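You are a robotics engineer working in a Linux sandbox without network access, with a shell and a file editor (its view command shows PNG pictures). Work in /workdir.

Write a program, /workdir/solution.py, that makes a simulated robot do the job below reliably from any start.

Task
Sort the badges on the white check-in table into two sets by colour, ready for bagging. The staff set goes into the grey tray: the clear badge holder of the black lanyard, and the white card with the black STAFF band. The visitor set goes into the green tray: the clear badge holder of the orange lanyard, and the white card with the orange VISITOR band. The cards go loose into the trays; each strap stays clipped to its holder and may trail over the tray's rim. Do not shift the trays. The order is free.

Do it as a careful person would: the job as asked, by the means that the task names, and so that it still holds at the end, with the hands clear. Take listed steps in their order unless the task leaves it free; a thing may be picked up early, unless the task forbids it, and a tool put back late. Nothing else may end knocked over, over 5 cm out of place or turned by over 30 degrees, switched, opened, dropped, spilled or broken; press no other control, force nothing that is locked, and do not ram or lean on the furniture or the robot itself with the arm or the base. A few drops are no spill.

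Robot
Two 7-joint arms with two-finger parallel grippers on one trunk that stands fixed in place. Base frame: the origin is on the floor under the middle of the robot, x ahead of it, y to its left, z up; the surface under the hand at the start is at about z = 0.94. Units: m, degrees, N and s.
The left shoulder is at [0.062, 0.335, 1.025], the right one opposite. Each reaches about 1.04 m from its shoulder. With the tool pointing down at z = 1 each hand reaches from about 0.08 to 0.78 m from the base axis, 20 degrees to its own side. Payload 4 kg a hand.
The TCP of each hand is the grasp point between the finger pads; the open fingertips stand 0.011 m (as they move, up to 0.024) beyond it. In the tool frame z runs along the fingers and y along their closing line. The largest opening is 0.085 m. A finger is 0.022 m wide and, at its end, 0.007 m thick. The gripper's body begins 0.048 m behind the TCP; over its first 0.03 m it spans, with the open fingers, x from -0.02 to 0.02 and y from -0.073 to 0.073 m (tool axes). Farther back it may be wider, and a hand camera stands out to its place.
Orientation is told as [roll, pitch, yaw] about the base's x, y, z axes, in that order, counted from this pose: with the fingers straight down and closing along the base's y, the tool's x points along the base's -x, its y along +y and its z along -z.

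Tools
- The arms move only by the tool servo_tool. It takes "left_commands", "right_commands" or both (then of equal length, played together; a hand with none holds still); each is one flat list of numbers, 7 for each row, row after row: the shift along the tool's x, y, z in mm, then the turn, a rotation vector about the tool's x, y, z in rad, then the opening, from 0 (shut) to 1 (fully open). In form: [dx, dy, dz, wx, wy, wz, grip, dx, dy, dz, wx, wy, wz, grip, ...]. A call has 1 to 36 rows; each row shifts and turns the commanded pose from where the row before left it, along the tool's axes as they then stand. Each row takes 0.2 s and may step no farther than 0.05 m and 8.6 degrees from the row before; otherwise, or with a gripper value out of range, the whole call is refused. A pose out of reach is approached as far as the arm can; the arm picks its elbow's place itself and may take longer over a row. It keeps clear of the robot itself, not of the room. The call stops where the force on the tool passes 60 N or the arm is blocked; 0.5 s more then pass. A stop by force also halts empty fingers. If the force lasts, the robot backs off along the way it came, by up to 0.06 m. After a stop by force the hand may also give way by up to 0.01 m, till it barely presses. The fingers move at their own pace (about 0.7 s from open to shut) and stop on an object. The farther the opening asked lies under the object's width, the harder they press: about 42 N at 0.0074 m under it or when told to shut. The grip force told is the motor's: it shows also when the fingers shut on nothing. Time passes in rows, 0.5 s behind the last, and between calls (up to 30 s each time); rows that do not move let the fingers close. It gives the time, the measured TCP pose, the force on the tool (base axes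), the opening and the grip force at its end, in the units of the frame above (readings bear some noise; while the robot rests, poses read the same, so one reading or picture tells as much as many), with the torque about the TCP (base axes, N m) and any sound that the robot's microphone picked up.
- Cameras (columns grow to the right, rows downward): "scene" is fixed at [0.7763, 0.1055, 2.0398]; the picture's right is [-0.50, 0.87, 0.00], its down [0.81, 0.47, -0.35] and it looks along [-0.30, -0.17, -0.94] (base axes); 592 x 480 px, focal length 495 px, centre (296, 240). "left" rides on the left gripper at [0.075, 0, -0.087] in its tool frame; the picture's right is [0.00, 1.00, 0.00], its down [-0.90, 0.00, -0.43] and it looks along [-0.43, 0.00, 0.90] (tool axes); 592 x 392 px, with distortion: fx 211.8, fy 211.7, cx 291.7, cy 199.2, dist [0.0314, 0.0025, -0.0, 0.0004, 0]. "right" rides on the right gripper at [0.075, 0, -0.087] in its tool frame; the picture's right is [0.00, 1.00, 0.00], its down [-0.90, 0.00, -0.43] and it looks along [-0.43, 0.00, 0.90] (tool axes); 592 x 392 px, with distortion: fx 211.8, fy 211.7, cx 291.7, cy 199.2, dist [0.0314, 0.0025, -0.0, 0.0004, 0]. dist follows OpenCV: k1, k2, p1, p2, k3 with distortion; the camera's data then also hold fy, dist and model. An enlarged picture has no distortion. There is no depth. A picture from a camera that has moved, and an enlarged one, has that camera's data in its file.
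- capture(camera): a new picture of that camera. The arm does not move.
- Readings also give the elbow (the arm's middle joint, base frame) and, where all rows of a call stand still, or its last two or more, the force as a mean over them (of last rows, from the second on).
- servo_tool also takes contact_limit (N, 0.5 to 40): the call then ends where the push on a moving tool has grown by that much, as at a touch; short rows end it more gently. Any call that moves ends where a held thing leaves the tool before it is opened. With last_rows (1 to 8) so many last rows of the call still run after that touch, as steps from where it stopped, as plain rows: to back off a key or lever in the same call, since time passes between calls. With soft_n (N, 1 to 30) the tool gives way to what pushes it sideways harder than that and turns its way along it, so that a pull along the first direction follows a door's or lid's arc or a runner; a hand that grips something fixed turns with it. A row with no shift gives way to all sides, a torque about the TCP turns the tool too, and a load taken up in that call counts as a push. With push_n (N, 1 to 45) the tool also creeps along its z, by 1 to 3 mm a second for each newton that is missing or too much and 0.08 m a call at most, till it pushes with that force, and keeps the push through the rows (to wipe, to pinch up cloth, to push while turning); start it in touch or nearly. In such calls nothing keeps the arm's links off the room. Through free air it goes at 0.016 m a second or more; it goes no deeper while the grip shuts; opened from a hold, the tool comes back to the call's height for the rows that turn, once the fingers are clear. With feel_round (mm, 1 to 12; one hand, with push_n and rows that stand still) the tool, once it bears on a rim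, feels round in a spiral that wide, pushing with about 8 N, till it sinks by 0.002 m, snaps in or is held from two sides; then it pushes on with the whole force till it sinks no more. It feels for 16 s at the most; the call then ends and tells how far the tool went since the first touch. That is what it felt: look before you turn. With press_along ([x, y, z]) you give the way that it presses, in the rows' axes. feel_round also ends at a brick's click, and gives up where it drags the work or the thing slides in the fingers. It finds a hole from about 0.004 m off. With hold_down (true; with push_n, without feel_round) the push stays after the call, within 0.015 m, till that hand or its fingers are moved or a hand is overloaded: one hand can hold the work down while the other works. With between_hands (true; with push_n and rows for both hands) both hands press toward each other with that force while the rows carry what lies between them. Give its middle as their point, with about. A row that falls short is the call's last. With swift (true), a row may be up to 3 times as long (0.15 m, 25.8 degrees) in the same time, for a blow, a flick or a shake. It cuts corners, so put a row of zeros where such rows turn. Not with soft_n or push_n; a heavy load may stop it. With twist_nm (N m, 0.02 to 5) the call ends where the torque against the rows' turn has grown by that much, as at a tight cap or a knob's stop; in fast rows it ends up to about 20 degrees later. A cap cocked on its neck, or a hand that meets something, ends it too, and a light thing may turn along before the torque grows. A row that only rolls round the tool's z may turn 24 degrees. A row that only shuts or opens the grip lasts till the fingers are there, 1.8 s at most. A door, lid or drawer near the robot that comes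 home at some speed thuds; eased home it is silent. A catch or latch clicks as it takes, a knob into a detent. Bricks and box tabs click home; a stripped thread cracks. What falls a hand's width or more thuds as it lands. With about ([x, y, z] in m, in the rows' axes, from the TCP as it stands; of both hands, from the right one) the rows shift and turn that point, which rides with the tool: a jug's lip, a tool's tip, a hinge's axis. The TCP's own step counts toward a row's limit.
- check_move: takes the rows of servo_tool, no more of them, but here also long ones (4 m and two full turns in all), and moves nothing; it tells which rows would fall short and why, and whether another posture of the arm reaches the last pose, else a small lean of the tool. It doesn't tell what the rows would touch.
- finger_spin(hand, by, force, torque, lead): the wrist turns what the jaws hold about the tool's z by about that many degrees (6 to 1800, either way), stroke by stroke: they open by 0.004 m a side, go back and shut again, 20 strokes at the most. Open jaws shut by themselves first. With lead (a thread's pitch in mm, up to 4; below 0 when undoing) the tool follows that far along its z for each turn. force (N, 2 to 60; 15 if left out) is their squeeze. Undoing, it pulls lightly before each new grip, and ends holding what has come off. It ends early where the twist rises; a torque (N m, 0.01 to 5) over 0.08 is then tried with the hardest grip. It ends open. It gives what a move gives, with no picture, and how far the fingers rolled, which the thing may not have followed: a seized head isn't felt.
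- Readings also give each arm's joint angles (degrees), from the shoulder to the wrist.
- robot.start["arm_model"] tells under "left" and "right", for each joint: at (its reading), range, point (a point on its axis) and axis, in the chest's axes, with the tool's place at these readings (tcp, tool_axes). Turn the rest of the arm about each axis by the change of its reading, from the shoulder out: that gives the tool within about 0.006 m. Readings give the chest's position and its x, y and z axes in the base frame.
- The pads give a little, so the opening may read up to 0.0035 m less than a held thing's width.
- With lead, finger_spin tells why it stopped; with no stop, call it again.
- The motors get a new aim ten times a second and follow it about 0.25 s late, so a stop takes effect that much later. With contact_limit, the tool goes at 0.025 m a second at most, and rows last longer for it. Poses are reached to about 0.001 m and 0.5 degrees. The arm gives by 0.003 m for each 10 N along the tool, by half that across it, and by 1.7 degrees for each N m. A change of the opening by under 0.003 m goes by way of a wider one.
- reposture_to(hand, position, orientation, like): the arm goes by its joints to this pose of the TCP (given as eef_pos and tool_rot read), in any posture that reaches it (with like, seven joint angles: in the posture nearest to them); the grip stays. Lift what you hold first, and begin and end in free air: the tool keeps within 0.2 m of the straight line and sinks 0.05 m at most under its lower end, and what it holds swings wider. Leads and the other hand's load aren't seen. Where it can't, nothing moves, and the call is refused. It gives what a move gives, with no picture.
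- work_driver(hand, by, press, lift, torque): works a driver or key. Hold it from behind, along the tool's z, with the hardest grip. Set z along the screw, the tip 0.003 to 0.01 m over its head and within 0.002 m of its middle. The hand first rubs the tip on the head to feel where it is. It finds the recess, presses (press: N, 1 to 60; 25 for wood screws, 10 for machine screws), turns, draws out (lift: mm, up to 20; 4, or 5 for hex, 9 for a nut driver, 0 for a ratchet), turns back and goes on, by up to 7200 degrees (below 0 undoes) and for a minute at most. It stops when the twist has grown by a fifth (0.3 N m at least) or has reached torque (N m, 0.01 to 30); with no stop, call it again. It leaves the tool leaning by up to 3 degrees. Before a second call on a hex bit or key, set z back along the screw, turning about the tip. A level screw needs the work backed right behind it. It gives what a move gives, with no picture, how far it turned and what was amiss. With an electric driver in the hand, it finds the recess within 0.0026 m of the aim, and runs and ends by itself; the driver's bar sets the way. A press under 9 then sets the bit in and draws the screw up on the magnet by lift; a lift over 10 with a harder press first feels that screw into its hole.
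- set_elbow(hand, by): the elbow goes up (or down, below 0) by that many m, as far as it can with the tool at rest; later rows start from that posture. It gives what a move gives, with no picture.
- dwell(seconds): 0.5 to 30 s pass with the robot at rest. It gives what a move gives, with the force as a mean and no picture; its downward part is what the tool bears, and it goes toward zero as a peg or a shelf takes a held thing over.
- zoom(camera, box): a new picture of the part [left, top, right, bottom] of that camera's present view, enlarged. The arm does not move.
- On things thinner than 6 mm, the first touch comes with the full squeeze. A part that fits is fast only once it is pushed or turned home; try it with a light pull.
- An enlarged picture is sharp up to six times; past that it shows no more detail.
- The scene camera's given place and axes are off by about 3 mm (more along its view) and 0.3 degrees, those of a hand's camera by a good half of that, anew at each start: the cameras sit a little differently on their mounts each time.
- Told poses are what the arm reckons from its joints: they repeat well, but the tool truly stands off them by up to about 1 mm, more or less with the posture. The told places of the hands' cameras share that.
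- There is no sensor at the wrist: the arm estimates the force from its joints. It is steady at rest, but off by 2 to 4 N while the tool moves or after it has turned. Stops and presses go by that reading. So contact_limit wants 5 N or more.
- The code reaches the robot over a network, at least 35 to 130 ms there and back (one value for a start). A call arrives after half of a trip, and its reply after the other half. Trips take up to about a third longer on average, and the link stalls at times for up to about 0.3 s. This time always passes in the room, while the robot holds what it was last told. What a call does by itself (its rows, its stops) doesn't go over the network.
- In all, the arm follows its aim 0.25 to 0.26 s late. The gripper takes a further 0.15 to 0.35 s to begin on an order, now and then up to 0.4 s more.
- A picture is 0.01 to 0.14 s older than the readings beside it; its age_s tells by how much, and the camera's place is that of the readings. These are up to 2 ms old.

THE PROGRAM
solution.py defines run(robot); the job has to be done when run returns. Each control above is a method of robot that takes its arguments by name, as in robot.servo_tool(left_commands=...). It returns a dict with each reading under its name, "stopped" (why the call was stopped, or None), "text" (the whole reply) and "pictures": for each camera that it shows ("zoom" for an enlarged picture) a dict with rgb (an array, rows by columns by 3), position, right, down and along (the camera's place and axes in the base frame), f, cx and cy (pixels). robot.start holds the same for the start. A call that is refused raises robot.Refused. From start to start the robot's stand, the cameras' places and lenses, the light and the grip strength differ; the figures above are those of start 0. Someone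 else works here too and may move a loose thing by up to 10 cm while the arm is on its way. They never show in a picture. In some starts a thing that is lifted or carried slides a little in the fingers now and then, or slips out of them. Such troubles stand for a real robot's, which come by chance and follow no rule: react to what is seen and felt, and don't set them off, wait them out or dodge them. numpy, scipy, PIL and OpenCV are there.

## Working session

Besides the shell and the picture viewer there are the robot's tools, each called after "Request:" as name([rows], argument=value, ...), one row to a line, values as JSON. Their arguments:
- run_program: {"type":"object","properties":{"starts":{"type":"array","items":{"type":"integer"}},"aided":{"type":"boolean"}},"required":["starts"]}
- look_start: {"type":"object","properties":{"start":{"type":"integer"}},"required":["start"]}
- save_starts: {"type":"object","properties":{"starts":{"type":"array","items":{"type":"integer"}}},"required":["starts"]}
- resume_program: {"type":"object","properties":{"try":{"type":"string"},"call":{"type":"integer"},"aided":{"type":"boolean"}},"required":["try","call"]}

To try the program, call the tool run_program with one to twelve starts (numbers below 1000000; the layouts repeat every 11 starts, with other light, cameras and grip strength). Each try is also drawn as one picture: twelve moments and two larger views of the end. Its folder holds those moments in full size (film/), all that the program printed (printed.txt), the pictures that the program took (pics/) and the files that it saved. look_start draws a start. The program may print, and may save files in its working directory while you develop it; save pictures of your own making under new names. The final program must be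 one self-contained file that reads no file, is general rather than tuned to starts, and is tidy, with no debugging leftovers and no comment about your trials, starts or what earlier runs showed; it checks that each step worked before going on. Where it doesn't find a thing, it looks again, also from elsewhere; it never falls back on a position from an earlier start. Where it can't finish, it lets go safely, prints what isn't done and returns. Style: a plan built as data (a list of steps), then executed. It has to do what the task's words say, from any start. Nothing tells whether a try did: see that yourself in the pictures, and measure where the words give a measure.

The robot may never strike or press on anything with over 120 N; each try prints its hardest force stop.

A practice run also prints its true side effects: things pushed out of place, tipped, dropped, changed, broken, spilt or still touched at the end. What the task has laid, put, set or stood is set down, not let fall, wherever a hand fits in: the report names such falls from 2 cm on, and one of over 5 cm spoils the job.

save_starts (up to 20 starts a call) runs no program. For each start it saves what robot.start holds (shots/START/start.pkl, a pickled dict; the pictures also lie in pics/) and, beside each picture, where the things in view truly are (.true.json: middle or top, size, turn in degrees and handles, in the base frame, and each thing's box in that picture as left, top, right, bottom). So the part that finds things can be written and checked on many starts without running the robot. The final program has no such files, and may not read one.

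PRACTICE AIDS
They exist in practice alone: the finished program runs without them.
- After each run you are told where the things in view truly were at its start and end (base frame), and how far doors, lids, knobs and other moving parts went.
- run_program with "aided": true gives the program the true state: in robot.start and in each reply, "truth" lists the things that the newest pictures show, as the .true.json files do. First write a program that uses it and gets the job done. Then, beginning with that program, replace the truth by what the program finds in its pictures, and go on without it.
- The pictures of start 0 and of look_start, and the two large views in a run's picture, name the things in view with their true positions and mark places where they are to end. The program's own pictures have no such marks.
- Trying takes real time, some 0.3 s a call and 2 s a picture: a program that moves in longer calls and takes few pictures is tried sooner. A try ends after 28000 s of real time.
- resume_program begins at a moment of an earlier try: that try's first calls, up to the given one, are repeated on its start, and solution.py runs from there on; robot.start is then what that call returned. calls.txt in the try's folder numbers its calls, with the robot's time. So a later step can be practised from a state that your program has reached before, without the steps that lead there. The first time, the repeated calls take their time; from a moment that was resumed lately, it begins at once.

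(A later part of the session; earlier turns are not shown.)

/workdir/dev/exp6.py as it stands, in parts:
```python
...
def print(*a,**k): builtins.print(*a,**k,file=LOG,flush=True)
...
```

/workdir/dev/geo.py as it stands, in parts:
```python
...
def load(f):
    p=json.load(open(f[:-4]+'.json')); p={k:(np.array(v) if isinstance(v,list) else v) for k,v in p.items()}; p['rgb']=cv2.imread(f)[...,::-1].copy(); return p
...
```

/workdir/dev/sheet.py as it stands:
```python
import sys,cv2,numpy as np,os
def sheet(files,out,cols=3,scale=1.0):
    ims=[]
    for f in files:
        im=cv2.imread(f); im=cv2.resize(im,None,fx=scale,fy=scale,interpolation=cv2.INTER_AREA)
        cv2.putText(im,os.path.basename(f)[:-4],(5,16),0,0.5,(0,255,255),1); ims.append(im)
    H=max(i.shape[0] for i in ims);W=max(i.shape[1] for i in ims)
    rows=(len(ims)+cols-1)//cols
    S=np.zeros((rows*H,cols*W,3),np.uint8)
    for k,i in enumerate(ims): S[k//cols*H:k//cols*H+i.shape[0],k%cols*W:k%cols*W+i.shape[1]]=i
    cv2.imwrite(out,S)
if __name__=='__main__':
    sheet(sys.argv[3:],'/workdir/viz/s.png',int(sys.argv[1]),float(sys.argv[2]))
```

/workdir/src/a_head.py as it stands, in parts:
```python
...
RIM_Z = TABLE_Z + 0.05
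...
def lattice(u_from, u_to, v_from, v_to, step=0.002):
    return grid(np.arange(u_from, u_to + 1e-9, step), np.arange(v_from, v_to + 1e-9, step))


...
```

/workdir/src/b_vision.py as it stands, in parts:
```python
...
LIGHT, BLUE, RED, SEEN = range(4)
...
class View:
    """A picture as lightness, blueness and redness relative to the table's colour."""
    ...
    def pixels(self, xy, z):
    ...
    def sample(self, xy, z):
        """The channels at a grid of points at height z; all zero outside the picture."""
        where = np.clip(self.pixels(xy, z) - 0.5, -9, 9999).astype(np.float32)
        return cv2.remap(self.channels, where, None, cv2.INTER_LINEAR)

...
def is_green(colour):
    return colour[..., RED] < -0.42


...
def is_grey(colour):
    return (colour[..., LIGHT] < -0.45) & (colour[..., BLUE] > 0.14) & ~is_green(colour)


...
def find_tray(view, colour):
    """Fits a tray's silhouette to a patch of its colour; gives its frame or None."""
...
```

```bash
cd /workdir && grep -n "lay_down" runs/010_start4/log.txt | cut -c1-40; sed -n '1,75p' runs/010_start4/log.txt | cut -c1-210
```

```text
52:46 lay_down>lower r t90.6 p[0.7454, -
53:47 lay_down>lower r t92.1 p[0.7458, -
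54:48 lay_down>release>set_jaws r t94.5 
55:49 lay_down>release r t95.6 p[0.7462,
107:94 lay_down>lower l t162.7 p[0.7072,
108:95 lay_down>lower l t164.2 p[0.7069,
109:96 lay_down>release>set_jaws l t166.
110:97 lay_down>release l t167.3 p[0.706
143:126 lay_down>lower r t214.9 p[0.7792
144:127 lay_down>lower r t216.5 p[0.7791
145:128 lay_down>lower r t217.4 p[0.7793
146:129 lay_down>lower r t218.9 p[0.7801
261:259 lay_down>lower l t395.3 p[0.646,
262:260 lay_down>lower l t396.9 p[0.6457
263:261 lay_down>release>set_jaws l t398
264:262 lay_down>release l t399.9 p[0.64
1 prepare>measure_strength l t3.0 p[0.3505, 0.1366, 1.2202] r[0.0, -0.1, 0.0] F[0.2, -0.5, 0.2] w0.0 g21.3 q[28, 7, -7, 68, 1, 106, 146] 
2 prepare>measure_strength>set_jaws l t5.5 p[0.3505, 0.1366, 1.2202] r[0.0, -0.1, 0.0] F[0.2, -0.4, 0.1] w0.0852 g0.0 q[28, 7, -7, 68, 1, 106, 146] 
3 prepare>park l t13.4 p[0.2799, 0.6105, 1.15] r[0.1, 0.0, -130.0] F[1.7, -2.7, 5.0] w0.0852 g0.0 q[-50, 6, 3, 81, 0, 93, 2] 
4 prepare>measure_strength r t16.6 p[0.3967, -0.2334, 1.181] r[-0.1, -0.2, -0.3] F[1.2, 0.7, 0.5] w0.0 g21.8 q[132, -26, 81, 78, 27, 105, 134] 
5 prepare>measure_strength>set_jaws r t19.1 p[0.3966, -0.2334, 1.181] r[-0.1, -0.2, -0.3] F[0.8, 1.2, 0.1] w0.0852 g0.2 q[132, -26, 81, 78, 27, 105, 134] 
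6 prepare>park r t27.9 p[0.2797, -0.6097, 1.1493] r[0.2, 0.1, 130.0] F[0.1, 1.8, 4.4] w0.0852 g0.1 q[-48, 6, 5, 82, 0, 93, 2] 
7 locate>survey>capture scene [('long b', [0.475, -0.34, 0.942], -81.0, 0), ('packed', [0.77, -0.22, 0.965], 0.0, 0), ('orange', [0.235, -0.08, 0.942], -180.0, 0), ('return', [0.68, 0.12, 0.965], -90.0, 0), ('a
      find_edge ['F(0.3000,0.0000,0.0)'] -> F(0.2031,0.0000,-0.1)
      find_tray ['grey'] -> F(0.7743,-0.2211,90.0)
      find_tray ['green'] -> F(0.6795,0.1141,0.3)
      things_in ['scene'] -> cardF(0.2932,0.0477,-90.0) s1.00 k0.99 o-0.21 | cardF(0.2930,0.1675,-89.9) s1.00 k0.99 o0.27 | holderF(0.4794,-0.3418,-81.1) s0.98 k1.00 o-0.62 | holderF(0.2383,-0.0825,-179.8) s0.9
16 lay_at_edge>ways_to_edge>ways_to_tray>can_follow r ok
17 lay_at_edge>ways_to_edge>can_follow r ok
18 lay_at_edge>move r t45.1 p[0.1847, 0.048, 1.0559] r[-0.1, 25.2, 180.0] F[1.5, 1.0, 4.5] w0.0664 g0.0 q[-38, -28, -100, 96, -4, 67, -65] 
19 lay_at_edge>capture right [('long b', [0.475, -0.34, 0.942], -81.0, 0), ('packed', [0.77, -0.22, 0.965], 0.0, 0), ('orange', [0.235, -0.08, 0.942], -180.0, 0), ('return', [0.68, 0.12, 0.965], -90.0, 0), ('ac
      find_edge ['F(0.2032,0.0479,-0.1)'] -> F(0.2033,0.0479,0.1)
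20 lay_at_edge>take>move r t48.7 p[0.2936, 0.049, 1.033] r[-0.2, 25.3, -90.2] F[-1.6, 2.4, 3.1] w0.0664 g0.0 q[-92, -12, -126, 106, -37, 57, 72] 
21 lay_at_edge>take>capture right [('long b', [0.475, -0.34, 0.942], -81.0, 0), ('packed', [0.77, -0.22, 0.965], 0.0, 0), ('orange', [0.235, -0.08, 0.942], -180.0, 0), ('return', [0.68, 0.12, 0.965], -90.0, 0),
      find_near ['card', 'F(0.2932,0.0477,90.0)'] -> F(0.2928,0.0503,89.8)
22 lay_at_edge>take>move r t50.4 p[0.2921, 0.0514, 0.9698] r[0.1, 24.8, -90.0] F[-0.4, 2.4, 3.4] w0.0664 g0.1 q[-96, -18, -129, 113, -46, 50, 83] 
23 lay_at_edge>take>lower r t51.5 p[0.2936, 0.0525, 0.9614] r[0.0, 25.3, -90.5] F[-1.6, -0.8, 3.2] w0.0664 g0.5 q[-98, -18, -131, 114, -48, 48, 84] 
24 lay_at_edge>take>lower r t52.8 p[0.293, 0.0517, 0.9613] r[0.0, 25.4, -90.3] F[1.5, -0.8, 2.2] w0.0664 g0.9 q[-98, -18, -131, 114, -48, 48, 85] stopped in row 3 (right hand): the force on the tool changed by 
25 lay_at_edge>take>lower r t54.0 p[0.2928, 0.0519, 0.9614] r[-0.1, 24.6, -90.4] F[-1.9, -1.8, 1.5] w0.0664 g0.2 q[-97, -18, -130, 114, -47, 49, 84] stopped in row 4 (right hand): the force on the tool changed 
26 lay_at_edge>take>squeeze>set_jaws r t56.8 p[0.2946, 0.0516, 0.9641] r[0.1, 24.8, -90.4] F[-1.1, -1.4, 6.2] w0.0528 g3.3 q[-97, -18, -130, 113, -47, 49, 84] 
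27 lay_at_edge>take r t58.5 p[0.2915, 0.0518, 0.9704] r[-0.2, 24.8, -90.0] F[0.5, 0.7, 0.4] w0.0528 g2.6 q[-96, -18, -129, 113, -46, 50, 83] 
28 lay_at_edge>convey>move r t63.4 p[0.2493, 0.0485, 0.9767] r[-0.2, 25.1, 179.8] F[1.7, -1.5, 1.0] w0.0528 g1.9 q[-53, -32, -108, 105, -10, 51, -56] 
29 lay_at_edge>capture right [('long b', [0.475, -0.34, 0.942], -81.0, 0), ('packed', [0.77, -0.22, 0.965], 0.0, 0), ('orange', [0.235, -0.08, 0.942], -180.0, 0), ('return', [0.68, 0.12, 0.965], -90.0, 0), ('ac
      card_shift ['F(0.2483,0.0479,0.1)'] -> 0.0
30 lay_at_edge>convey>move r t64.9 p[0.2204, 0.048, 0.9682] r[0.0, 24.7, -179.9] F[3.0, -1.1, 0.7] w0.0524 g2.2 q[-51, -30, -112, 107, -6, 51, -63] 
31 lay_at_edge>lower r t66.2 p[0.2197, 0.0474, 0.9636] r[-0.2, 25.2, 179.9] F[-2.3, 2.1, 2.3] w0.0528 g2.8 q[-51, -30, -114, 108, -5, 50, -65] 
32 lay_at_edge>release>set_jaws r t68.8 p[0.2197, 0.0473, 0.9636] r[-0.2, 25.1, 180.0] F[-2.8, 2.4, -0.6] w0.0644 g0.1 q[-51, -30, -114, 107, -5, 50, -65] 
33 lay_at_edge>release r t69.9 p[0.2192, 0.0474, 0.982] r[0.3, 25.3, -179.8] F[-2.9, 0.2, -0.2] w0.0644 g0.0 q[-50, -29, -112, 105, -4, 53, -65] 
34 pick_up>ways_to_tray>can_follow r ok
35 pick_up>take>move r t71.4 p[0.1835, 0.0484, 1.0331] r[0.0, 24.9, 179.8] F[-2.0, 1.8, -0.6] w0.0664 g0.0 q[-42, -25, -108, 99, 0, 64, -70] 
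36 pick_up>take>capture right [('long b', [0.475, -0.34, 0.942], -81.0, 0), ('packed', [0.77, -0.22, 0.965], 0.0, 0), ('orange', [0.235, -0.08, 0.942], -180.0, 0), ('return', [0.68, 0.12, 0.965], -90.0, 0), ('a
      find_near ['card', 'F(0.2183,0.0479,0.1)'] -> F(0.2172,0.0459,-0.8)
37 pick_up>take>move r t73.1 p[0.183, 0.0456, 0.971] r[0.1, 24.9, 179.3] F[-1.6, 2.0, -1.6] w0.0664 g0.1 q[-48, -26, -118, 107, 1, 53, -76] 
38 pick_up>take>lower r t74.0 p[0.1827, 0.0469, 0.9649] r[0.0, 24.9, 179.3] F[-1.4, -1.8, 1.6] w0.0664 g0.0 q[-50, -26, -120, 107, 2, 52, -77] 
39 pick_up>take>lower r t75.6 p[0.1828, 0.0468, 0.9565] r[0.0, 24.9, 179.3] F[0.9, 0.1, -0.9] w0.0664 g0.0 q[-52, -26, -124, 108, 4, 51, -80] 
40 pick_up>take>squeeze>set_jaws r t77.5 p[0.1822, 0.0467, 0.9558] r[-0.2, 25.2, 179.1] F[-1.0, 0.7, -0.4] w0.0544 g18.1 q[-51, -26, -124, 108, 4, 50, -80] 
41 pick_up>take r t80.1 p[0.1832, 0.0467, 0.9751] r[0.1, 24.7, 179.3] F[1.9, 0.2, -1.5] w0.0544 g17.6 q[-51, -24, -123, 106, 5, 54, -79] 
42 carry>capture scene [('long b', [0.475, -0.34, 0.942], -81.0, 0), ('packed', [0.77, -0.22, 0.965], 0.0, 0), ('orange', [0.235, -0.08, 0.942], -180.0, 0), ('return', [0.68, 0.12, 0.965], -90.0, 0), ('access',
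      find_tray ['grey'] -> F(0.7736,-0.2217,89.8)
      find_tray ['green'] -> None
43 carry>convey>move r t86.8 p[0.7479, -0.1849, 1.0288] r[0.0, 25.4, 179.8] F[-0.7, 2.1, -1.6] w0.054 g17.9 q[-150, -43, -140, 59, -27, 61, 4] 
44 carry>capture right [('long b', [0.475, -0.34, 0.942], -81.0, 0), ('packed', [0.77, -0.22, 0.965], 0.0, 0), ('orange', [0.235, -0.08, 0.942], -180.0, 0), ('return', [0.68, 0.12, 0.965], -90.0, 0), ('access',
      find_edge ['F(0.8736,-0.2220,-0.2)'] -> F(0.8704,-0.2220,-0.5)
      find_edge ['F(0.7924,-0.3518,-90.2)'] -> F(0.7924,-0.3532,-90.4)
      find_edge ['F(0.7932,-0.0918,89.8)'] -> F(0.7932,-0.0953,90.0)
      find_rim ['F(0.7736,-0.2217,-0.2)'] -> F(0.7704,-0.2242,-0.2)
45 carry>convey>move r t87.8 p[0.7467, -0.1863, 1.0288] r[-0.1, 24.7, 179.7] F[0.4, 1.4, -0.5] w0.054 g18.0 q[-150, -43, -140, 58, -28, 62, 4] 
46 lay_down>lower r t90.6 p[0.7454, -0.1856, 0.9741] r[0.1, 25.3, 179.8] F[0.1, 1.0, -0.4] w0.054 g17.5 q[-149, -44, -142, 66, -29, 53, 6] 
47 lay_down>lower r t92.1 p[0.7458, -0.1857, 0.968] r[-0.1, 24.8, 179.7] F[0.2, 0.9, 4.0] w0.054 g17.7 q[-150, -45, -142, 66, -29, 53, 6] 
48 lay_down>release>set_jaws r t94.5 p[0.7457, -0.1859, 0.9681] r[-0.1, 24.7, 179.7] F[-0.1, 0.2, -1.2] w0.0644 g0.0 q[-150, -45, -142, 66, -29, 53, 6] 
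49 lay_down>release r t95.6 p[0.7462, -0.1869, 0.9855] r[-0.1, 24.7, 179.7] F[0.8, -3.1, -0.2] w0.0644 g0.0 q[-150, -44, -141, 64, -29, 56, 6] 
50 confirm>move r t96.8 p[0.7457, -0.1862, 1.0428] r[0.4, 25.1, 179.9] F[0.9, -2.1, -1.3] w0.0644 g0.1 q[-150, -43, -138, 57, -28, 64, 4] 
51 confirm>capture right [('long b', [0.475, -0.34, 0.942], -81.0, 0), ('packed', [0.77, -0.22, 0.965], 0.0, 0), ('orange', [0.235, -0.08, 0.942], -180.0, 0), ('return', [0.68, 0.12, 0.965], -90.0, 0), ('access
      find_near ['card', 'F(0.7805,-0.1862,-0.2)'] -> F(0.7817,-0.1862,0.8)
52 locate>park r t97.9 p[0.7452, -0.1862, 1.0703] r[-0.4, 25.3, -180.0] F[-0.4, -0.5, 1.3] w0.0644 g0.1 q[-151, -41, -140, 53, -27, 68, 3] 
53 locate>park r t99.3 p[0.6433, -0.2075, 1.1299] r[0.1, 25.3, -179.8] F[-0.3, -0.8, 0.8] w0.0644 g0.0 q[-141, -26, -135, 69, -19, 67, 3] 
54 locate>park r t106.1 p[0.2802, -0.6102, 1.1502] r[0.0, 0.0, 130.1] F[-0.2, -1.7, -0.6] w0.0644 g0.0 q[-53, 6, -1, 81, 0, 93, 2] 
55 locate>survey>capture scene [('long b', [0.475, -0.34, 0.942], -81.0, 0), ('packed', [0.77, -0.22, 0.965], 0.0, 0), ('orange', [0.235, -0.08, 0.942], -180.0, 0), ('return', [0.68, 0.12, 0.965], -90.0, 0), ('
      find_edge ['F(0.3000,0.0000,0.0)'] -> F(0.2031,0.0000,-0.1)
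      find_tray ['grey'] -> F(0.7744,-0.2211,90.2)
      find_tray ['green'] -> F(0.6793,0.1142,0.3)
      things_in ['scene'] -> cardF(0.7839,-0.1826,-178.7) s1.00 k1.01 o-0.21 | cardF(0.2930,0.1674,-89.9) s1.00 k0.99 o0.28 | holderF(0.4794,-0.3418,-80.9) s0.98 k1.01 o-0.62 | holderF(0.2383,-0.0825,-179.9) s0
64 lay_at_edge>ways_to_edge>ways_to_tray>can_follow l ok
65 lay_at_edge>ways_to_edge>can_follow l ok
66 lay_at_edge>move l t121.8 p[0.1865, 0.1672, 1.053] r[-0.2, 20.1, 179.6] F[1.7, -2.3, 5.5] w0.066 g0.1 q[-28, -50, -36, 123, -26, 80, -2] 
67 lay_at_edge>capture left [('long b', [0.475, -0.34, 0.942], -81.0, 0), ('packed', [0.77, -0.22, 0.965], 0.0, 0), ('orange', [0.235, -0.08, 0.942], -180.0, 0), ('return', [0.68, 0.12, 0.965], -90.0, 0), ('acc
      find_edge ['F(0.2033,0.1675,-0.1)'] -> F(0.2005,0.1675,0.1)
68 lay_at_edge>take>move l t124.8 p[0.2929, 0.1644, 1.0324] r[0.1, 20.1, 90.0] F[-0.6, -1.2, 4.6] w0.066 g0.0 q[4, -7, -9, 119, -23, 65, 87] 
69 lay_at_edge>take>capture left [('long b', [0.475, -0.34, 0.942], -81.0, 0), ('packed', [0.77, -0.22, 0.965], 0.0, 0), ('orange', [0.235, -0.08, 0.942], -180.0, 0), ('return', [0.68, 0.12, 0.965], -90.0, 0), 
      find_near ['card', 'F(0.2930,0.1674,-89.9)'] -> F(0.2904,0.1695,-89.9)
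70 lay_at_edge>take>move l t126.3 p[0.291, 0.1666, 0.9704] r[0.2, 20.1, 90.2] F[0.9, -1.4, 5.2] w0.066 g0.0 q[4, -2, -9, 128, -25, 52, 92] 
```

```bash
cd /workdir && sed -n '124,166p' runs/010_start4/log.txt | cut -c1-200; P=runs/010_start4/pics; ls $P/*.png | sed -n '38,64p' | xargs -n1 basename | tr '\n' ' '; python3 dev/sheet.py 3 1 $P/124_right.png $P/13[89]_scene.png $P/15[01]_right.png
```

```text
114 pick_up>take>move r t193.9 p[0.4797, -0.3435, 1.0294] r[0.1, 24.9, 99.2] F[0.9, -1.4, -1.1] w0.0852 g0.0 q[2, 18, -18, 94, 31, 76, -111] 
115 pick_up>take>capture right [('long b', [0.475, -0.34, 0.942], -81.0, 0), ('packed', [0.77, -0.22, 0.965], 0.0, 0), ('orange', [0.235, -0.08, 0.942], -180.0, 0), ('return', [0.68, 0.12, 0.965], -90
      find_near ['holder', 'F(0.4794,-0.3418,-80.9)'] -> F(0.4731,-0.3431,-81.4)
116 pick_up>take>move r t195.6 p[0.4738, -0.3467, 0.9668] r[0.3, 25.0, 98.8] F[1.0, -1.4, -2.2] w0.0852 g0.0 q[3, 22, -17, 102, 34, 66, -117] 
117 pick_up>take>lower r t196.8 p[0.4736, -0.3464, 0.9552] r[-0.3, 24.8, 98.5] F[0.7, -1.1, 0.8] w0.0852 g0.1 q[4, 22, -16, 104, 34, 64, -118] 
118 pick_up>take>lower r t198.2 p[0.4741, -0.346, 0.9524] r[0.2, 24.9, 98.7] F[0.3, 0.3, 1.0] w0.0852 g0.4 q[4, 23, -16, 103, 34, 64, -118] stopped in row 5 (right hand): the force on the tool changed
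119 pick_up>take>lower r t199.5 p[0.4739, -0.3459, 0.9524] r[0.2, 24.9, 98.7] F[0.0, 0.5, 0.6] w0.0852 g0.0 q[4, 23, -16, 103, 34, 64, -118] stopped in row 4 (right hand): the force on the tool change
120 pick_up>take>squeeze>set_jaws r t202.2 p[0.4735, -0.3451, 0.9569] r[0.0, 25.1, 98.5] F[-1.4, 2.4, 5.6] w0.072 g15.5 q[4, 22, -16, 103, 34, 65, -118] 
121 pick_up>take r t204.4 p[0.4744, -0.3472, 0.9687] r[0.0, 25.1, 98.6] F[-1.6, 1.8, -2.2] w0.072 g16.1 q[4, 21, -16, 102, 34, 66, -117] 
122 carry>capture scene [('long b', [0.474, -0.343, 0.954], -82.0, 0), ('packed', [0.77, -0.22, 0.965], 0.0, 0), ('orange', [0.235, -0.08, 0.942], -180.0, 0), ('return', [0.68, 0.12, 0.965], -90.0, 0)
      find_tray ['grey'] -> F(0.7743,-0.2211,90.0)
      find_tray ['green'] -> F(0.6793,0.1141,0.2)
123 carry>convey>move r t210.1 p[0.785, -0.2534, 1.0499] r[0.0, 25.2, -179.5] F[-2.8, 0.6, 0.4] w0.072 g15.7 q[-5, 46, -33, 48, 32, 68, -20] 
124 carry>capture right [('long b', [0.782, -0.252, 1.036], 0.0, 0), ('packed', [0.77, -0.22, 0.965], 0.0, 0), ('orange', [0.235, -0.08, 0.942], -180.0, 0), ('return', [0.68, 0.12, 0.965], -90.0, 0), 
      find_edge ['F(0.8743,-0.2210,0.0)'] -> F(0.8679,-0.2210,0.5)
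      find_edge ['F(0.8300,-0.3511,-90.0)'] -> F(0.8300,-0.3497,-90.8)
      find_edge ['F(0.8299,-0.0911,90.0)'] -> F(0.8299,-0.0997,89.3)
      find_rim ['F(0.7743,-0.2211,0.0)'] -> F(0.7679,-0.2248,0.0)
125 carry>convey>move r t210.9 p[0.7792, -0.2595, 1.0494] r[-0.1, 25.2, 179.9] F[-0.9, 0.0, 0.7] w0.072 g15.9 q[-6, 45, -33, 50, 32, 66, -21] 
126 lay_down>lower r t214.9 p[0.7792, -0.2596, 0.9773] r[0.2, 24.8, 180.0] F[-0.1, 0.0, 3.0] w0.072 g15.9 q[-7, 47, -31, 59, 33, 56, -24] stopped in row 16 (right hand): the force on the tool changed 
127 lay_down>lower r t216.5 p[0.7791, -0.2595, 0.9773] r[0.1, 25.0, 179.9] F[0.5, 0.3, 0.9] w0.072 g15.5 q[-7, 47, -31, 60, 32, 56, -24] stopped in row 5 (right hand): the force on the tool changed by
128 lay_down>lower r t217.4 p[0.7793, -0.2593, 0.977] r[0.0, 25.4, 179.8] F[-0.9, -0.8, 7.0] w0.072 g15.7 q[-7, 46, -31, 60, 33, 55, -25] 
129 lay_down>lower r t218.9 p[0.7801, -0.2591, 0.9769] r[-0.1, 25.1, -179.9] F[-1.2, 0.5, 0.3] w0.072 g15.9 q[-7, 47, -31, 60, 32, 55, -24] stopped in row 5 (right hand): the force on the tool changed
130 withdraw r t222.2 p[0.5489, -0.2551, 0.9937] r[0.1, 24.8, -179.8] F[-0.4, 0.1, -0.3] w0.072 g15.1 q[-16, 17, -35, 106, 26, 38, -33] 
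131 withdraw>lower r t224.2 p[0.5499, -0.254, 0.9753] r[0.1, 24.7, -179.8] F[-1.0, 1.1, 1.5] w0.072 g16.0 q[-14, 18, -33, 108, 29, 36, -36] stopped in row 6 (right hand): the force on the tool changed
132 withdraw>lower r t225.4 p[0.5497, -0.2555, 0.9755] r[-0.4, 24.7, 179.9] F[0.2, 0.7, 0.2] w0.072 g15.6 q[-15, 18, -34, 108, 28, 35, -35] stopped in row 3 (right hand): the force on the tool changed
133 withdraw>lower r t226.5 p[0.5498, -0.255, 0.9754] r[0.2, 24.9, -179.8] F[-0.7, -0.8, 3.6] w0.072 g16.1 q[-14, 18, -33, 108, 29, 35, -36] stopped in row 2 (right hand): the force on the tool change
134 withdraw>lower r t227.8 p[0.5494, -0.2549, 0.9753] r[-0.3, 24.6, -180.0] F[-0.5, 0.3, 0.4] w0.072 g15.6 q[-15, 18, -33, 108, 28, 35, -35] stopped in row 4 (right hand): the force on the tool chang
135 withdraw>release>set_jaws r t229.8 p[0.5494, -0.2549, 0.9753] r[-0.3, 24.6, -180.0] F[-0.1, 1.0, -1.0] w0.0836 g0.0 q[-15, 18, -33, 108, 28, 35, -35] 
136 withdraw>release r t230.9 p[0.5488, -0.2558, 0.9949] r[0.2, 24.8, -179.8] F[-0.1, -0.7, -2.9] w0.0836 g0.1 q[-16, 16, -34, 106, 26, 38, -33] 
137 withdraw>park r t232.3 p[0.5492, -0.2559, 1.0705] r[0.1, 24.9, -179.8] F[0.1, 0.5, -3.4] w0.0836 g0.1 q[-19, 12, -37, 97, 18, 51, -24] 
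138 withdraw>park r t233.2 p[0.5494, -0.2556, 1.1295] r[-0.1, 24.4, -179.9] F[0.4, -0.4, -2.2] w0.0836 g0.0 q[-19, 10, -37, 87, 14, 62, -20] 
139 withdraw>park r t235.7 p[0.2796, -0.6099, 1.1501] r[-0.1, 0.1, 130.1] F[1.0, -1.0, -2.4] w0.0836 g0.0 q[-52, 6, 0, 81, 0, 93, 2] 
140 locate>survey>capture scene [('long b', [0.546, -0.253, 0.962], -1.0, 20), ('packed', [0.744, -0.221, 0.965], -4.0, 0), ('orange', [0.235, -0.08, 0.942], -180.0, 0), ('return', [0.68, 0.12, 0.965]
      find_edge ['F(0.3000,0.0000,0.0)'] -> F(0.2031,0.0000,-0.1)
      find_tray ['grey'] -> F(0.7481,-0.2224,86.4)
      find_tray ['green'] -> None
      things_in ['scene'] -> cardF(0.7613,-0.1846,177.8) s1.00 k1.00 o-0.21 | cardF(0.7451,0.1201,-0.1) s1.00 k1.02 o0.32 | holderF(0.2383,-0.0825,-179.9) s0.95 k1.00 o0.62 | holderF(0.5471,-0.2534,-0
149 pick_up>ways_to_tray>can_follow r ok
150 pick_up>move r t250.5 p[0.5513, -0.2553, 1.0986] r[-0.1, 24.6, 179.3] F[-0.1, -0.5, -1.7] w0.0836 g0.1 q[-13, 10, -30, 92, 14, 56, -22] 
151 pick_up>take>move r t251.5 p[0.5499, -0.2522, 1.0296] r[0.2, 25.4, 179.4] F[1.6, 0.7, -1.2] w0.0836 g0.0 q[-11, 13, -28, 103, 20, 43, -28] 
152 pick_up>take>capture right [('long b', [0.546, -0.253, 0.962], -1.0, 20), ('packed', [0.744, -0.221, 0.965], -4.0, 0), ('orange', [0.235, -0.08, 0.942], -180.0, 0), ('return', [0.68, 0.12, 0.965],
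      find_near ['holder', 'F(0.5471,-0.2534,-0.6)'] -> None
130_zoom.png 131_zoom.png 132_zoom.png 133_zoom.png 134_zoom.png 135_zoom.png 136_zoom.png 141_right.png 149_scene.png 151_right.png 169_scene.png 170_zoom.png 171_zoom.png 172_zoom.png 173_zoom.png 174_zoom.png 175_zoom.png 176_zoom.png 177_zoom.png 182_right.png 186_scene.png 187_zoom.png 188_zoom.png 189_zoom.png 190_zoom.png 191_zoom.png 192_zoom.png [ WARN:0@0.029] global loadsave.cpp:275 findDecoder imread_('runs/010_start4/pics/124_right.png'): can't open/read file: check file path/integrity
Traceback (most recent call last):
  File "/workdir/dev/sheet.py", line 13, in <module>
    sheet(sys.argv[3:],'/workdir/viz/s.png',int(sys.argv[1]),float(sys.argv[2]))
    ~~~~~^^^^^^^^^^^^^^^^^^^^^^^^^^^^^^^^^^^^^^^^^^^^^^^^^^^^^^^^^^^^^^^^^^^^^^^
  File "/workdir/dev/sheet.py", line 5, in sheet
    im=cv2.imread(f); im=cv2.resize(im,None,fx=scale,fy=scale,interpolation=cv2.INTER_AREA)
                         ~~~~~~~~~~^^^^^^^^^^^^^^^^^^^^^^^^^^^^^^^^^^^^^^^^^^^^^^^^^^^^^^^^
cv2.error: OpenCV(4.12.0) /io/opencv/modules/imgproc/src/resize.cpp:4208: error: (-215:Assertion failed) !ssize.empty() in function 'resize'
```

View /workdir/runs/010_start4/film.png

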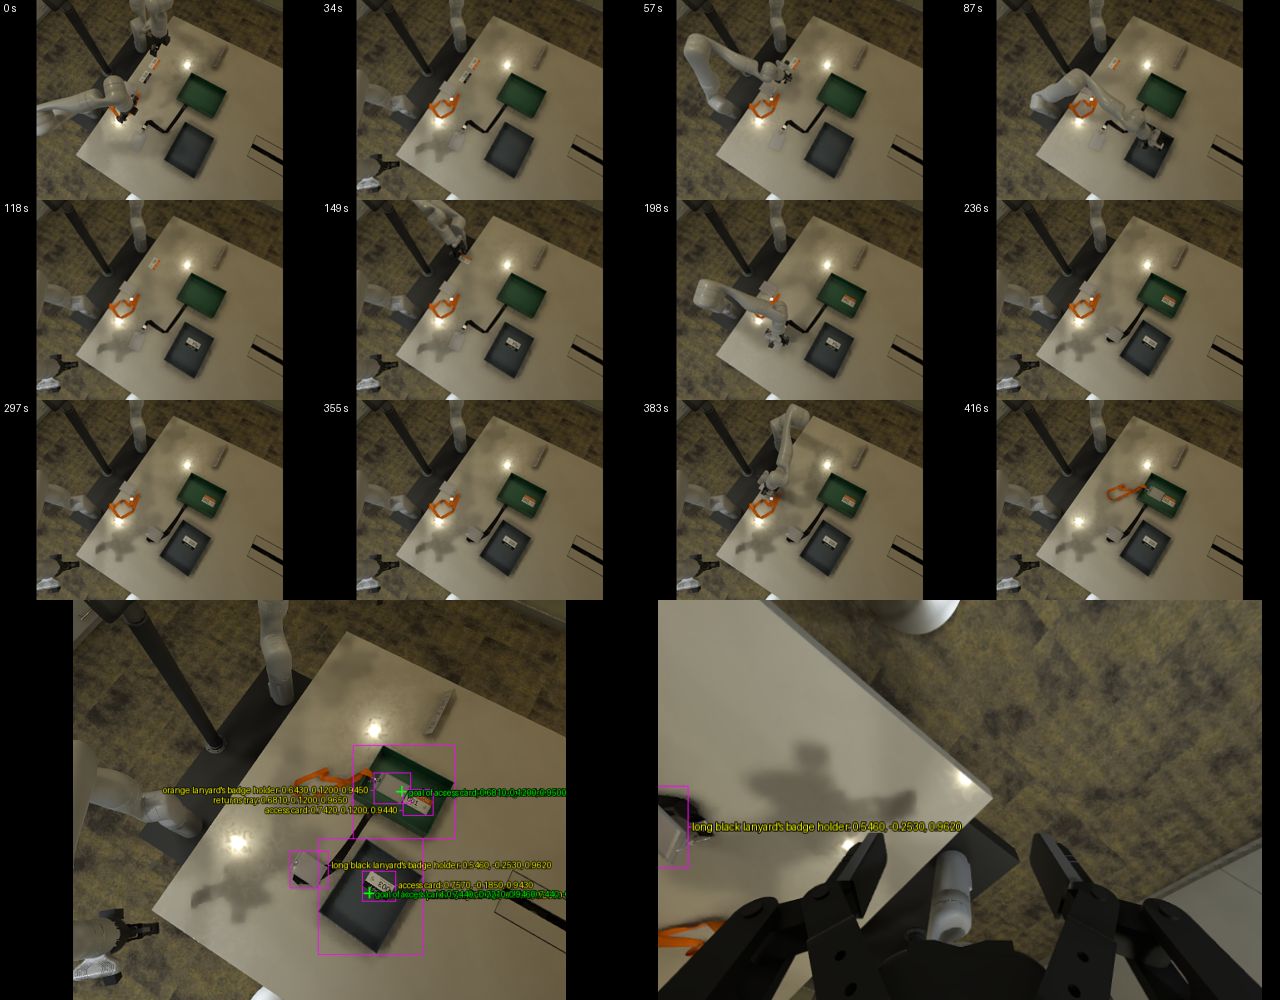

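```bash
cd /workdir && P=runs/010_start4/pics; ls $P/*.png | xargs -n1 basename | sed 's/.png//' | tr '\n' ' '; sed -n '120,126p' runs/010_start4/calls.txt; python3 dev/sheet.py 3 1 $P/11[3-7]_right.png $P/141_right.png $P/133_zoom.png $P/131_zoom.png
```

```text
000_left 000_right 000_scene 011_scene 012_zoom 013_zoom 014_zoom 015_zoom 016_zoom 018_zoom 019_zoom 020_zoom 026_right 028_right 039_right 047_right 055_scene 058_right 066_right 072_scene 073_zoom 074_zoom 075_zoom 076_zoom 077_zoom 079_zoom 080_zoom 081_zoom 086_left 089_left 098_left 106_left 113_scene 115_left 123_left 128_scene 129_zoom 130_zoom 131_zoom 132_zoom 133_zoom 134_zoom 135_zoom 136_zoom 141_right 149_scene 151_right 169_scene 170_zoom 171_zoom 172_zoom 173_zoom 174_zoom 175_zoom 176_zoom 177_zoom 182_right 186_scene 187_zoom 188_zoom 189_zoom 190_zoom 191_zoom 192_zoom 193_zoom 194_zoom 199_right 203_scene 204_zoom 205_zoom 206_zoom 207_zoom 208_zoom 209_zoom 210_zoom 211_zoom 215_right 220_scene 221_zoom 222_zoom 223_zoom 224_zoom 225_zoom 226_zoom 227_zoom 228_zoom 232_right 237_scene 238_zoom 239_zoom 240_zoom 241_zoom 242_zoom 243_zoom 244_zoom 245_zoom 249_right 254_scene 255_zoom 256_zoom 257_zoom 258_zoom 259_zoom 260_zoom 261_zoom 262_zoom 266_right 271_scene 272_zoom 273_zoom 274_zoom 275_zoom 276_zoom 277_zoom 278_zoom 279_zoom 283_left 291_scene 293_left 300_left 305_scene 306_zoom 307_zoom 308_zoom 309_zoom 310_zoom 311_zoom 312_zoom 313_zoom 120 202.2 s servo_tool
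121 204.4 s servo_tool
122 204.4 s capture
123 210.1 s servo_tool
124 210.2 s capture
125 210.9 s servo_tool
126 214.9 s servo_tool[ WARN:0@0.018] global loadsave.cpp:275 findDecoder imread_('runs/010_start4/pics/11[3-7]_right.png'): can't open/read file: check file path/integrity
Traceback (most recent call last):
  File "/workdir/dev/sheet.py", line 13, in <module>
    sheet(sys.argv[3:],'/workdir/viz/s.png',int(sys.argv[1]),float(sys.argv[2]))
    ~~~~~^^^^^^^^^^^^^^^^^^^^^^^^^^^^^^^^^^^^^^^^^^^^^^^^^^^^^^^^^^^^^^^^^^^^^^^
  File "/workdir/dev/sheet.py", line 5, in sheet
    im=cv2.imread(f); im=cv2.resize(im,None,fx=scale,fy=scale,interpolation=cv2.INTER_AREA)
                         ~~~~~~~~~~^^^^^^^^^^^^^^^^^^^^^^^^^^^^^^^^^^^^^^^^^^^^^^^^^^^^^^^^
cv2.error: OpenCV(4.12.0) /io/opencv/modules/imgproc/src/resize.cpp:4208: error: (-215:Assertion failed) !ssize.empty() in function 'resize'
```

View /workdir/viz/s.png

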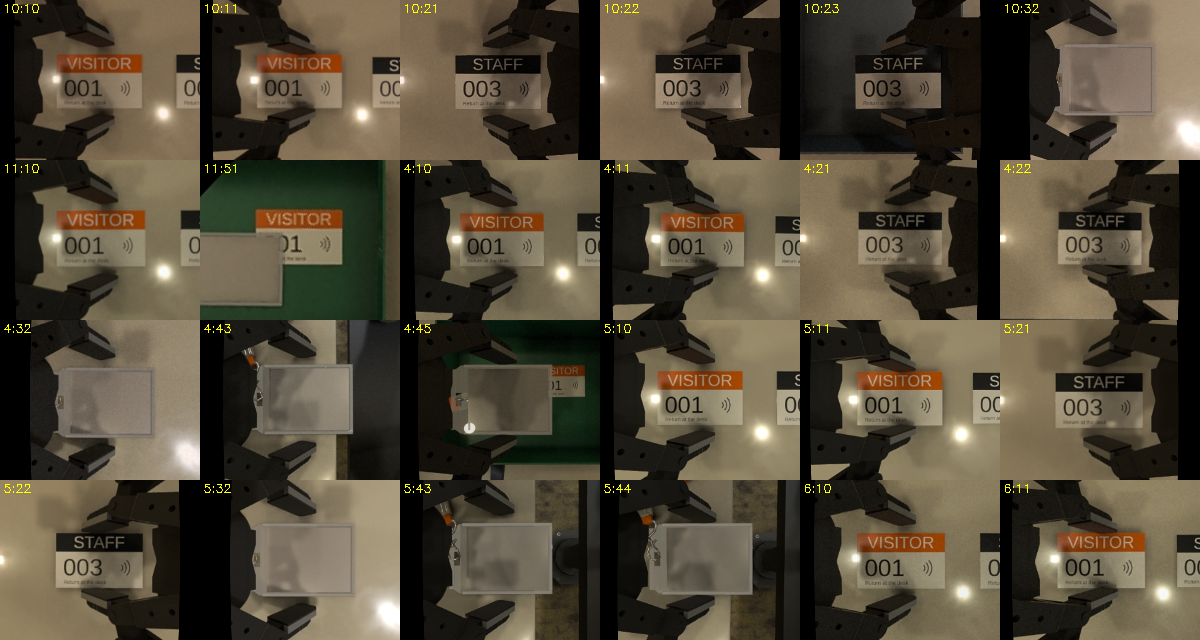

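```bash
cd /workdir && P=runs/010_start4/pics; python3 dev/sheet.py 3 1 $P/151_right.png $P/182_right.png $P/174_zoom.png $P/293_left.png $P/300_left.png $P/310_zoom.png; for s in 0 5; do grep -h "lay_down>lower" runs/010_start$s/log.txt | cut -c1-175; done; grep -h "lay_down>lower" runs/010_start4/log.txt | tail -2 | cut -c1-175
```

```text
57 lay_down>lower r t102.2 p[0.748, -0.133, 0.9739] r[0.1, 25.0, -179.6] F[1.0, 0.5, 2.4] w0.054 g15.6 q[0, 50, -46, 60, 51, 63, -44] 
58 lay_down>lower r t103.8 p[0.7478, -0.1322, 0.9664] r[0.0, 25.1, -179.6] F[0.3, 0.7, 1.6] w0.054 g15.8 q[0, 50, -45, 61, 51, 61, -45] 
118 lay_down>lower r t190.8 p[0.7046, 0.1703, 0.9732] r[-0.1, 37.8, 180.0] F[-0.8, -0.5, 1.8] w0.054 g15.8 q[40, 62, -29, 34, 59, 68, -63] 
119 lay_down>lower r t192.4 p[0.7052, 0.1692, 0.9665] r[-0.1, 37.8, 180.0] F[1.1, -0.1, 0.7] w0.054 g16.1 q[40, 62, -29, 35, 59, 68, -64] 
150 lay_down>lower r t240.7 p[0.7808, -0.2038, 0.9705] r[-0.2, 25.0, -179.5] F[0.3, 0.4, 1.4] w0.0721 g11.0 q[-4, 50, -40, 57, 43, 59, -33] 
151 lay_down>lower r t242.2 p[0.7816, -0.2021, 0.9622] r[0.0, 24.6, -179.9] F[0.3, -1.4, 1.3] w0.0721 g10.9 q[-4, 51, -39, 57, 44, 59, -34] 
182 lay_down>lower l t294.2 p[0.6487, 0.1711, 0.9693] r[0.0, 25.3, -179.8] F[1.1, -0.4, -0.3] w0.0721 g11.3 q[13, 30, -9, 88, 20, 40, -33] 
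183 lay_down>lower l t295.9 p[0.649, 0.1706, 0.9623] r[0.0, 24.7, -179.8] F[-3.2, 1.2, 2.5] w0.0721 g11.0 q[13, 30, -9, 88, 20, 40, -33] 
46 lay_down>lower r t88.5 p[0.8426, -0.0835, 0.9739] r[0.1, 34.9, -179.7] F[-0.6, -0.4, 2.1] w0.0539 g12.0 q[14, 57, -27, 42, 44, 55, -39] 
47 lay_down>lower r t90.8 p[0.8428, -0.0825, 0.9659] r[0.0, 35.0, -179.8] F[1.3, -1.0, 1.0] w0.0539 g12.0 q[14, 57, -27, 44, 44, 54, -40] 
94 lay_down>lower l t159.1 p[0.8087, 0.2222, 0.9741] r[-0.1, 20.2, 179.5] F[1.1, -2.3, 0.6] w0.0542 g16.4 q[-2, 58, -42, 38, 43, 73, -23] 
95 lay_down>lower l t160.7 p[0.8092, 0.2237, 0.9661] r[0.1, 19.9, -179.9] F[0.3, 0.5, 2.3] w0.0542 g16.7 q[-2, 58, -42, 38, 42, 72, -24] 
126 lay_down>lower r t208.4 p[0.8804, -0.1557, 0.9706] r[0.0, 35.0, -179.5] F[-0.7, -0.4, -1.4] w0.0719 g12.1 q[5, 61, -40, 38, 52, 58, -32] 
127 lay_down>lower r t209.9 p[0.8794, -0.1537, 0.9624] r[0.0, 35.0, -179.4] F[0.4, -0.9, 0.4] w0.0719 g13.1 q[4, 62, -40, 39, 53, 56, -34] 
158 lay_down>lower l t265.0 p[0.7472, 0.2223, 0.9693] r[0.0, 25.0, 180.0] F[0.4, -1.2, 1.9] w0.0719 g16.3 q[18, 40, 14, 69, -7, 47, -6] 
159 lay_down>lower l t266.5 p[0.7479, 0.2228, 0.9624] r[0.0, 25.0, -180.0] F[0.2, -0.1, -0.3] w0.0719 g16.2 q[18, 40, 14, 70, -7, 46, -6] 
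259 lay_down>lower l t395.3 p[0.646, 0.1198, 0.9693] r[0.2, 24.6, -179.9] F[-0.3, 1.8, 0.2] w0.072 g16.1 q[28, 31, 6, 84, 9, 42, -29] 
260 lay_down>lower l t396.9 p[0.6457, 0.1204, 0.9627] r[0.1, 25.1, 180.0] F[0.6, -0.6, 0.7] w0.072 g16.1 q[29, 31, 6, 85, 10, 41, -30] 
```

View /workdir/viz/s.png

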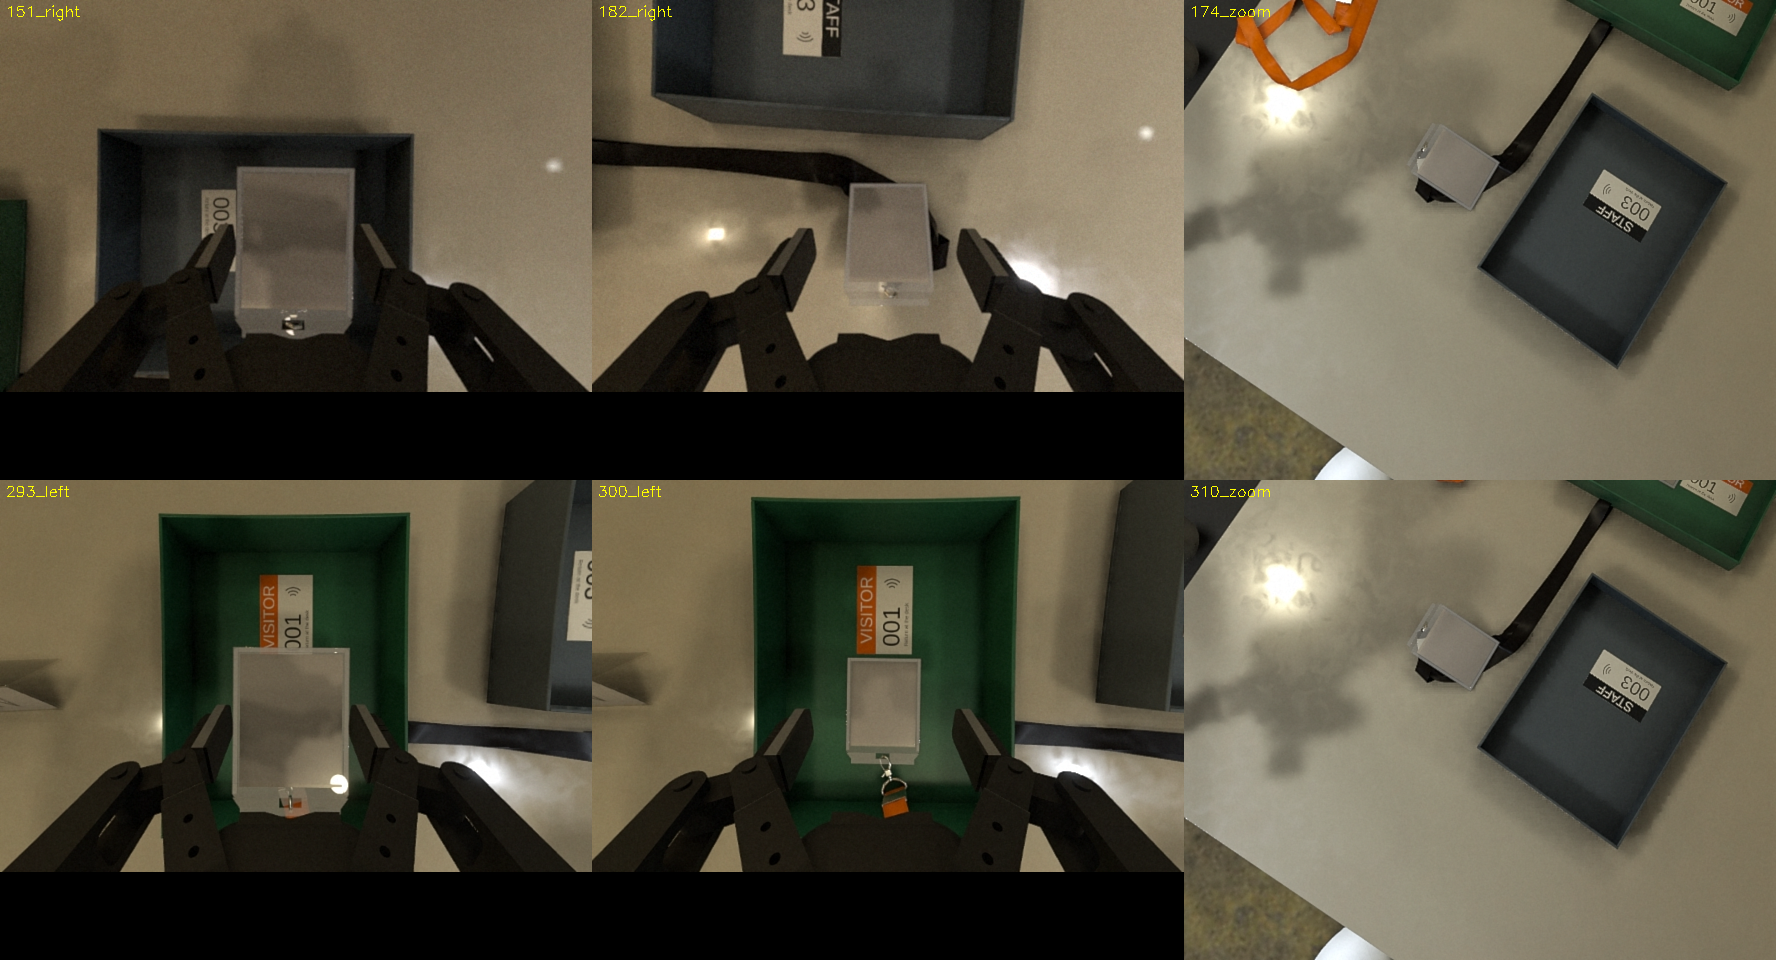

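```bash
cd /workdir && cat > dev/traydbg.py <<'E'
import sys; sys.path.insert(0,'/workdir/dev')
from tv import *
from geo import load,top
ims=[]
for f in sys.argv[1:]:
    p=load(f); v=View(p); pts=lattice(0.5,1.0,-0.42,0.4,0.002); t=cv2.blur(v.sample(pts,RIM_Z),(3,3))
    im=cv2.remap(p['rgb'],(v.pixels(pts,RIM_Z)-.5).astype(np.float32),None,1); m=im.copy(); m[is_green(t)]=(0,255,0); m[is_grey(t)]=(0,0,255)
    r=np.clip(-t[...,RED]*400,0,255).astype(np.uint8); b=np.clip(t[...,BLUE]*600,0,255).astype(np.uint8)
    ims.append(np.hstack([im,m,np.dstack([r]*3),np.dstack([b]*3)])); print([ (lambda f:f and (f.xy,f.yaw))(find_tray(v,c)) for c in('green','grey')])
cv2.imwrite('viz/s.png',np.vstack(ims)[...,::-1])
E
python3 dev/traydbg.py runs/010_start4/pics/{011,169}_scene.png $(ls runs/010_start0/pics/*_scene.png | tail -1) $(ls runs/010_start5/pics/*_scene.png | tail -1)
```

```text
[(array([0.67952814, 0.11413946]), 0.3203075852941879), (array([ 0.77428144, -0.22108521]), 90.04453105244801)]
[None, (array([ 0.74806049, -0.22244777]), 86.41424710880426)]
[None, (array([ 0.76425104, -0.16830883]), 90.45770111026133)]
[(array([0.77041576, 0.22863921]), 0.019641710424508574), (array([ 0.86266882, -0.10789074]), 90.16715642377079)]
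```

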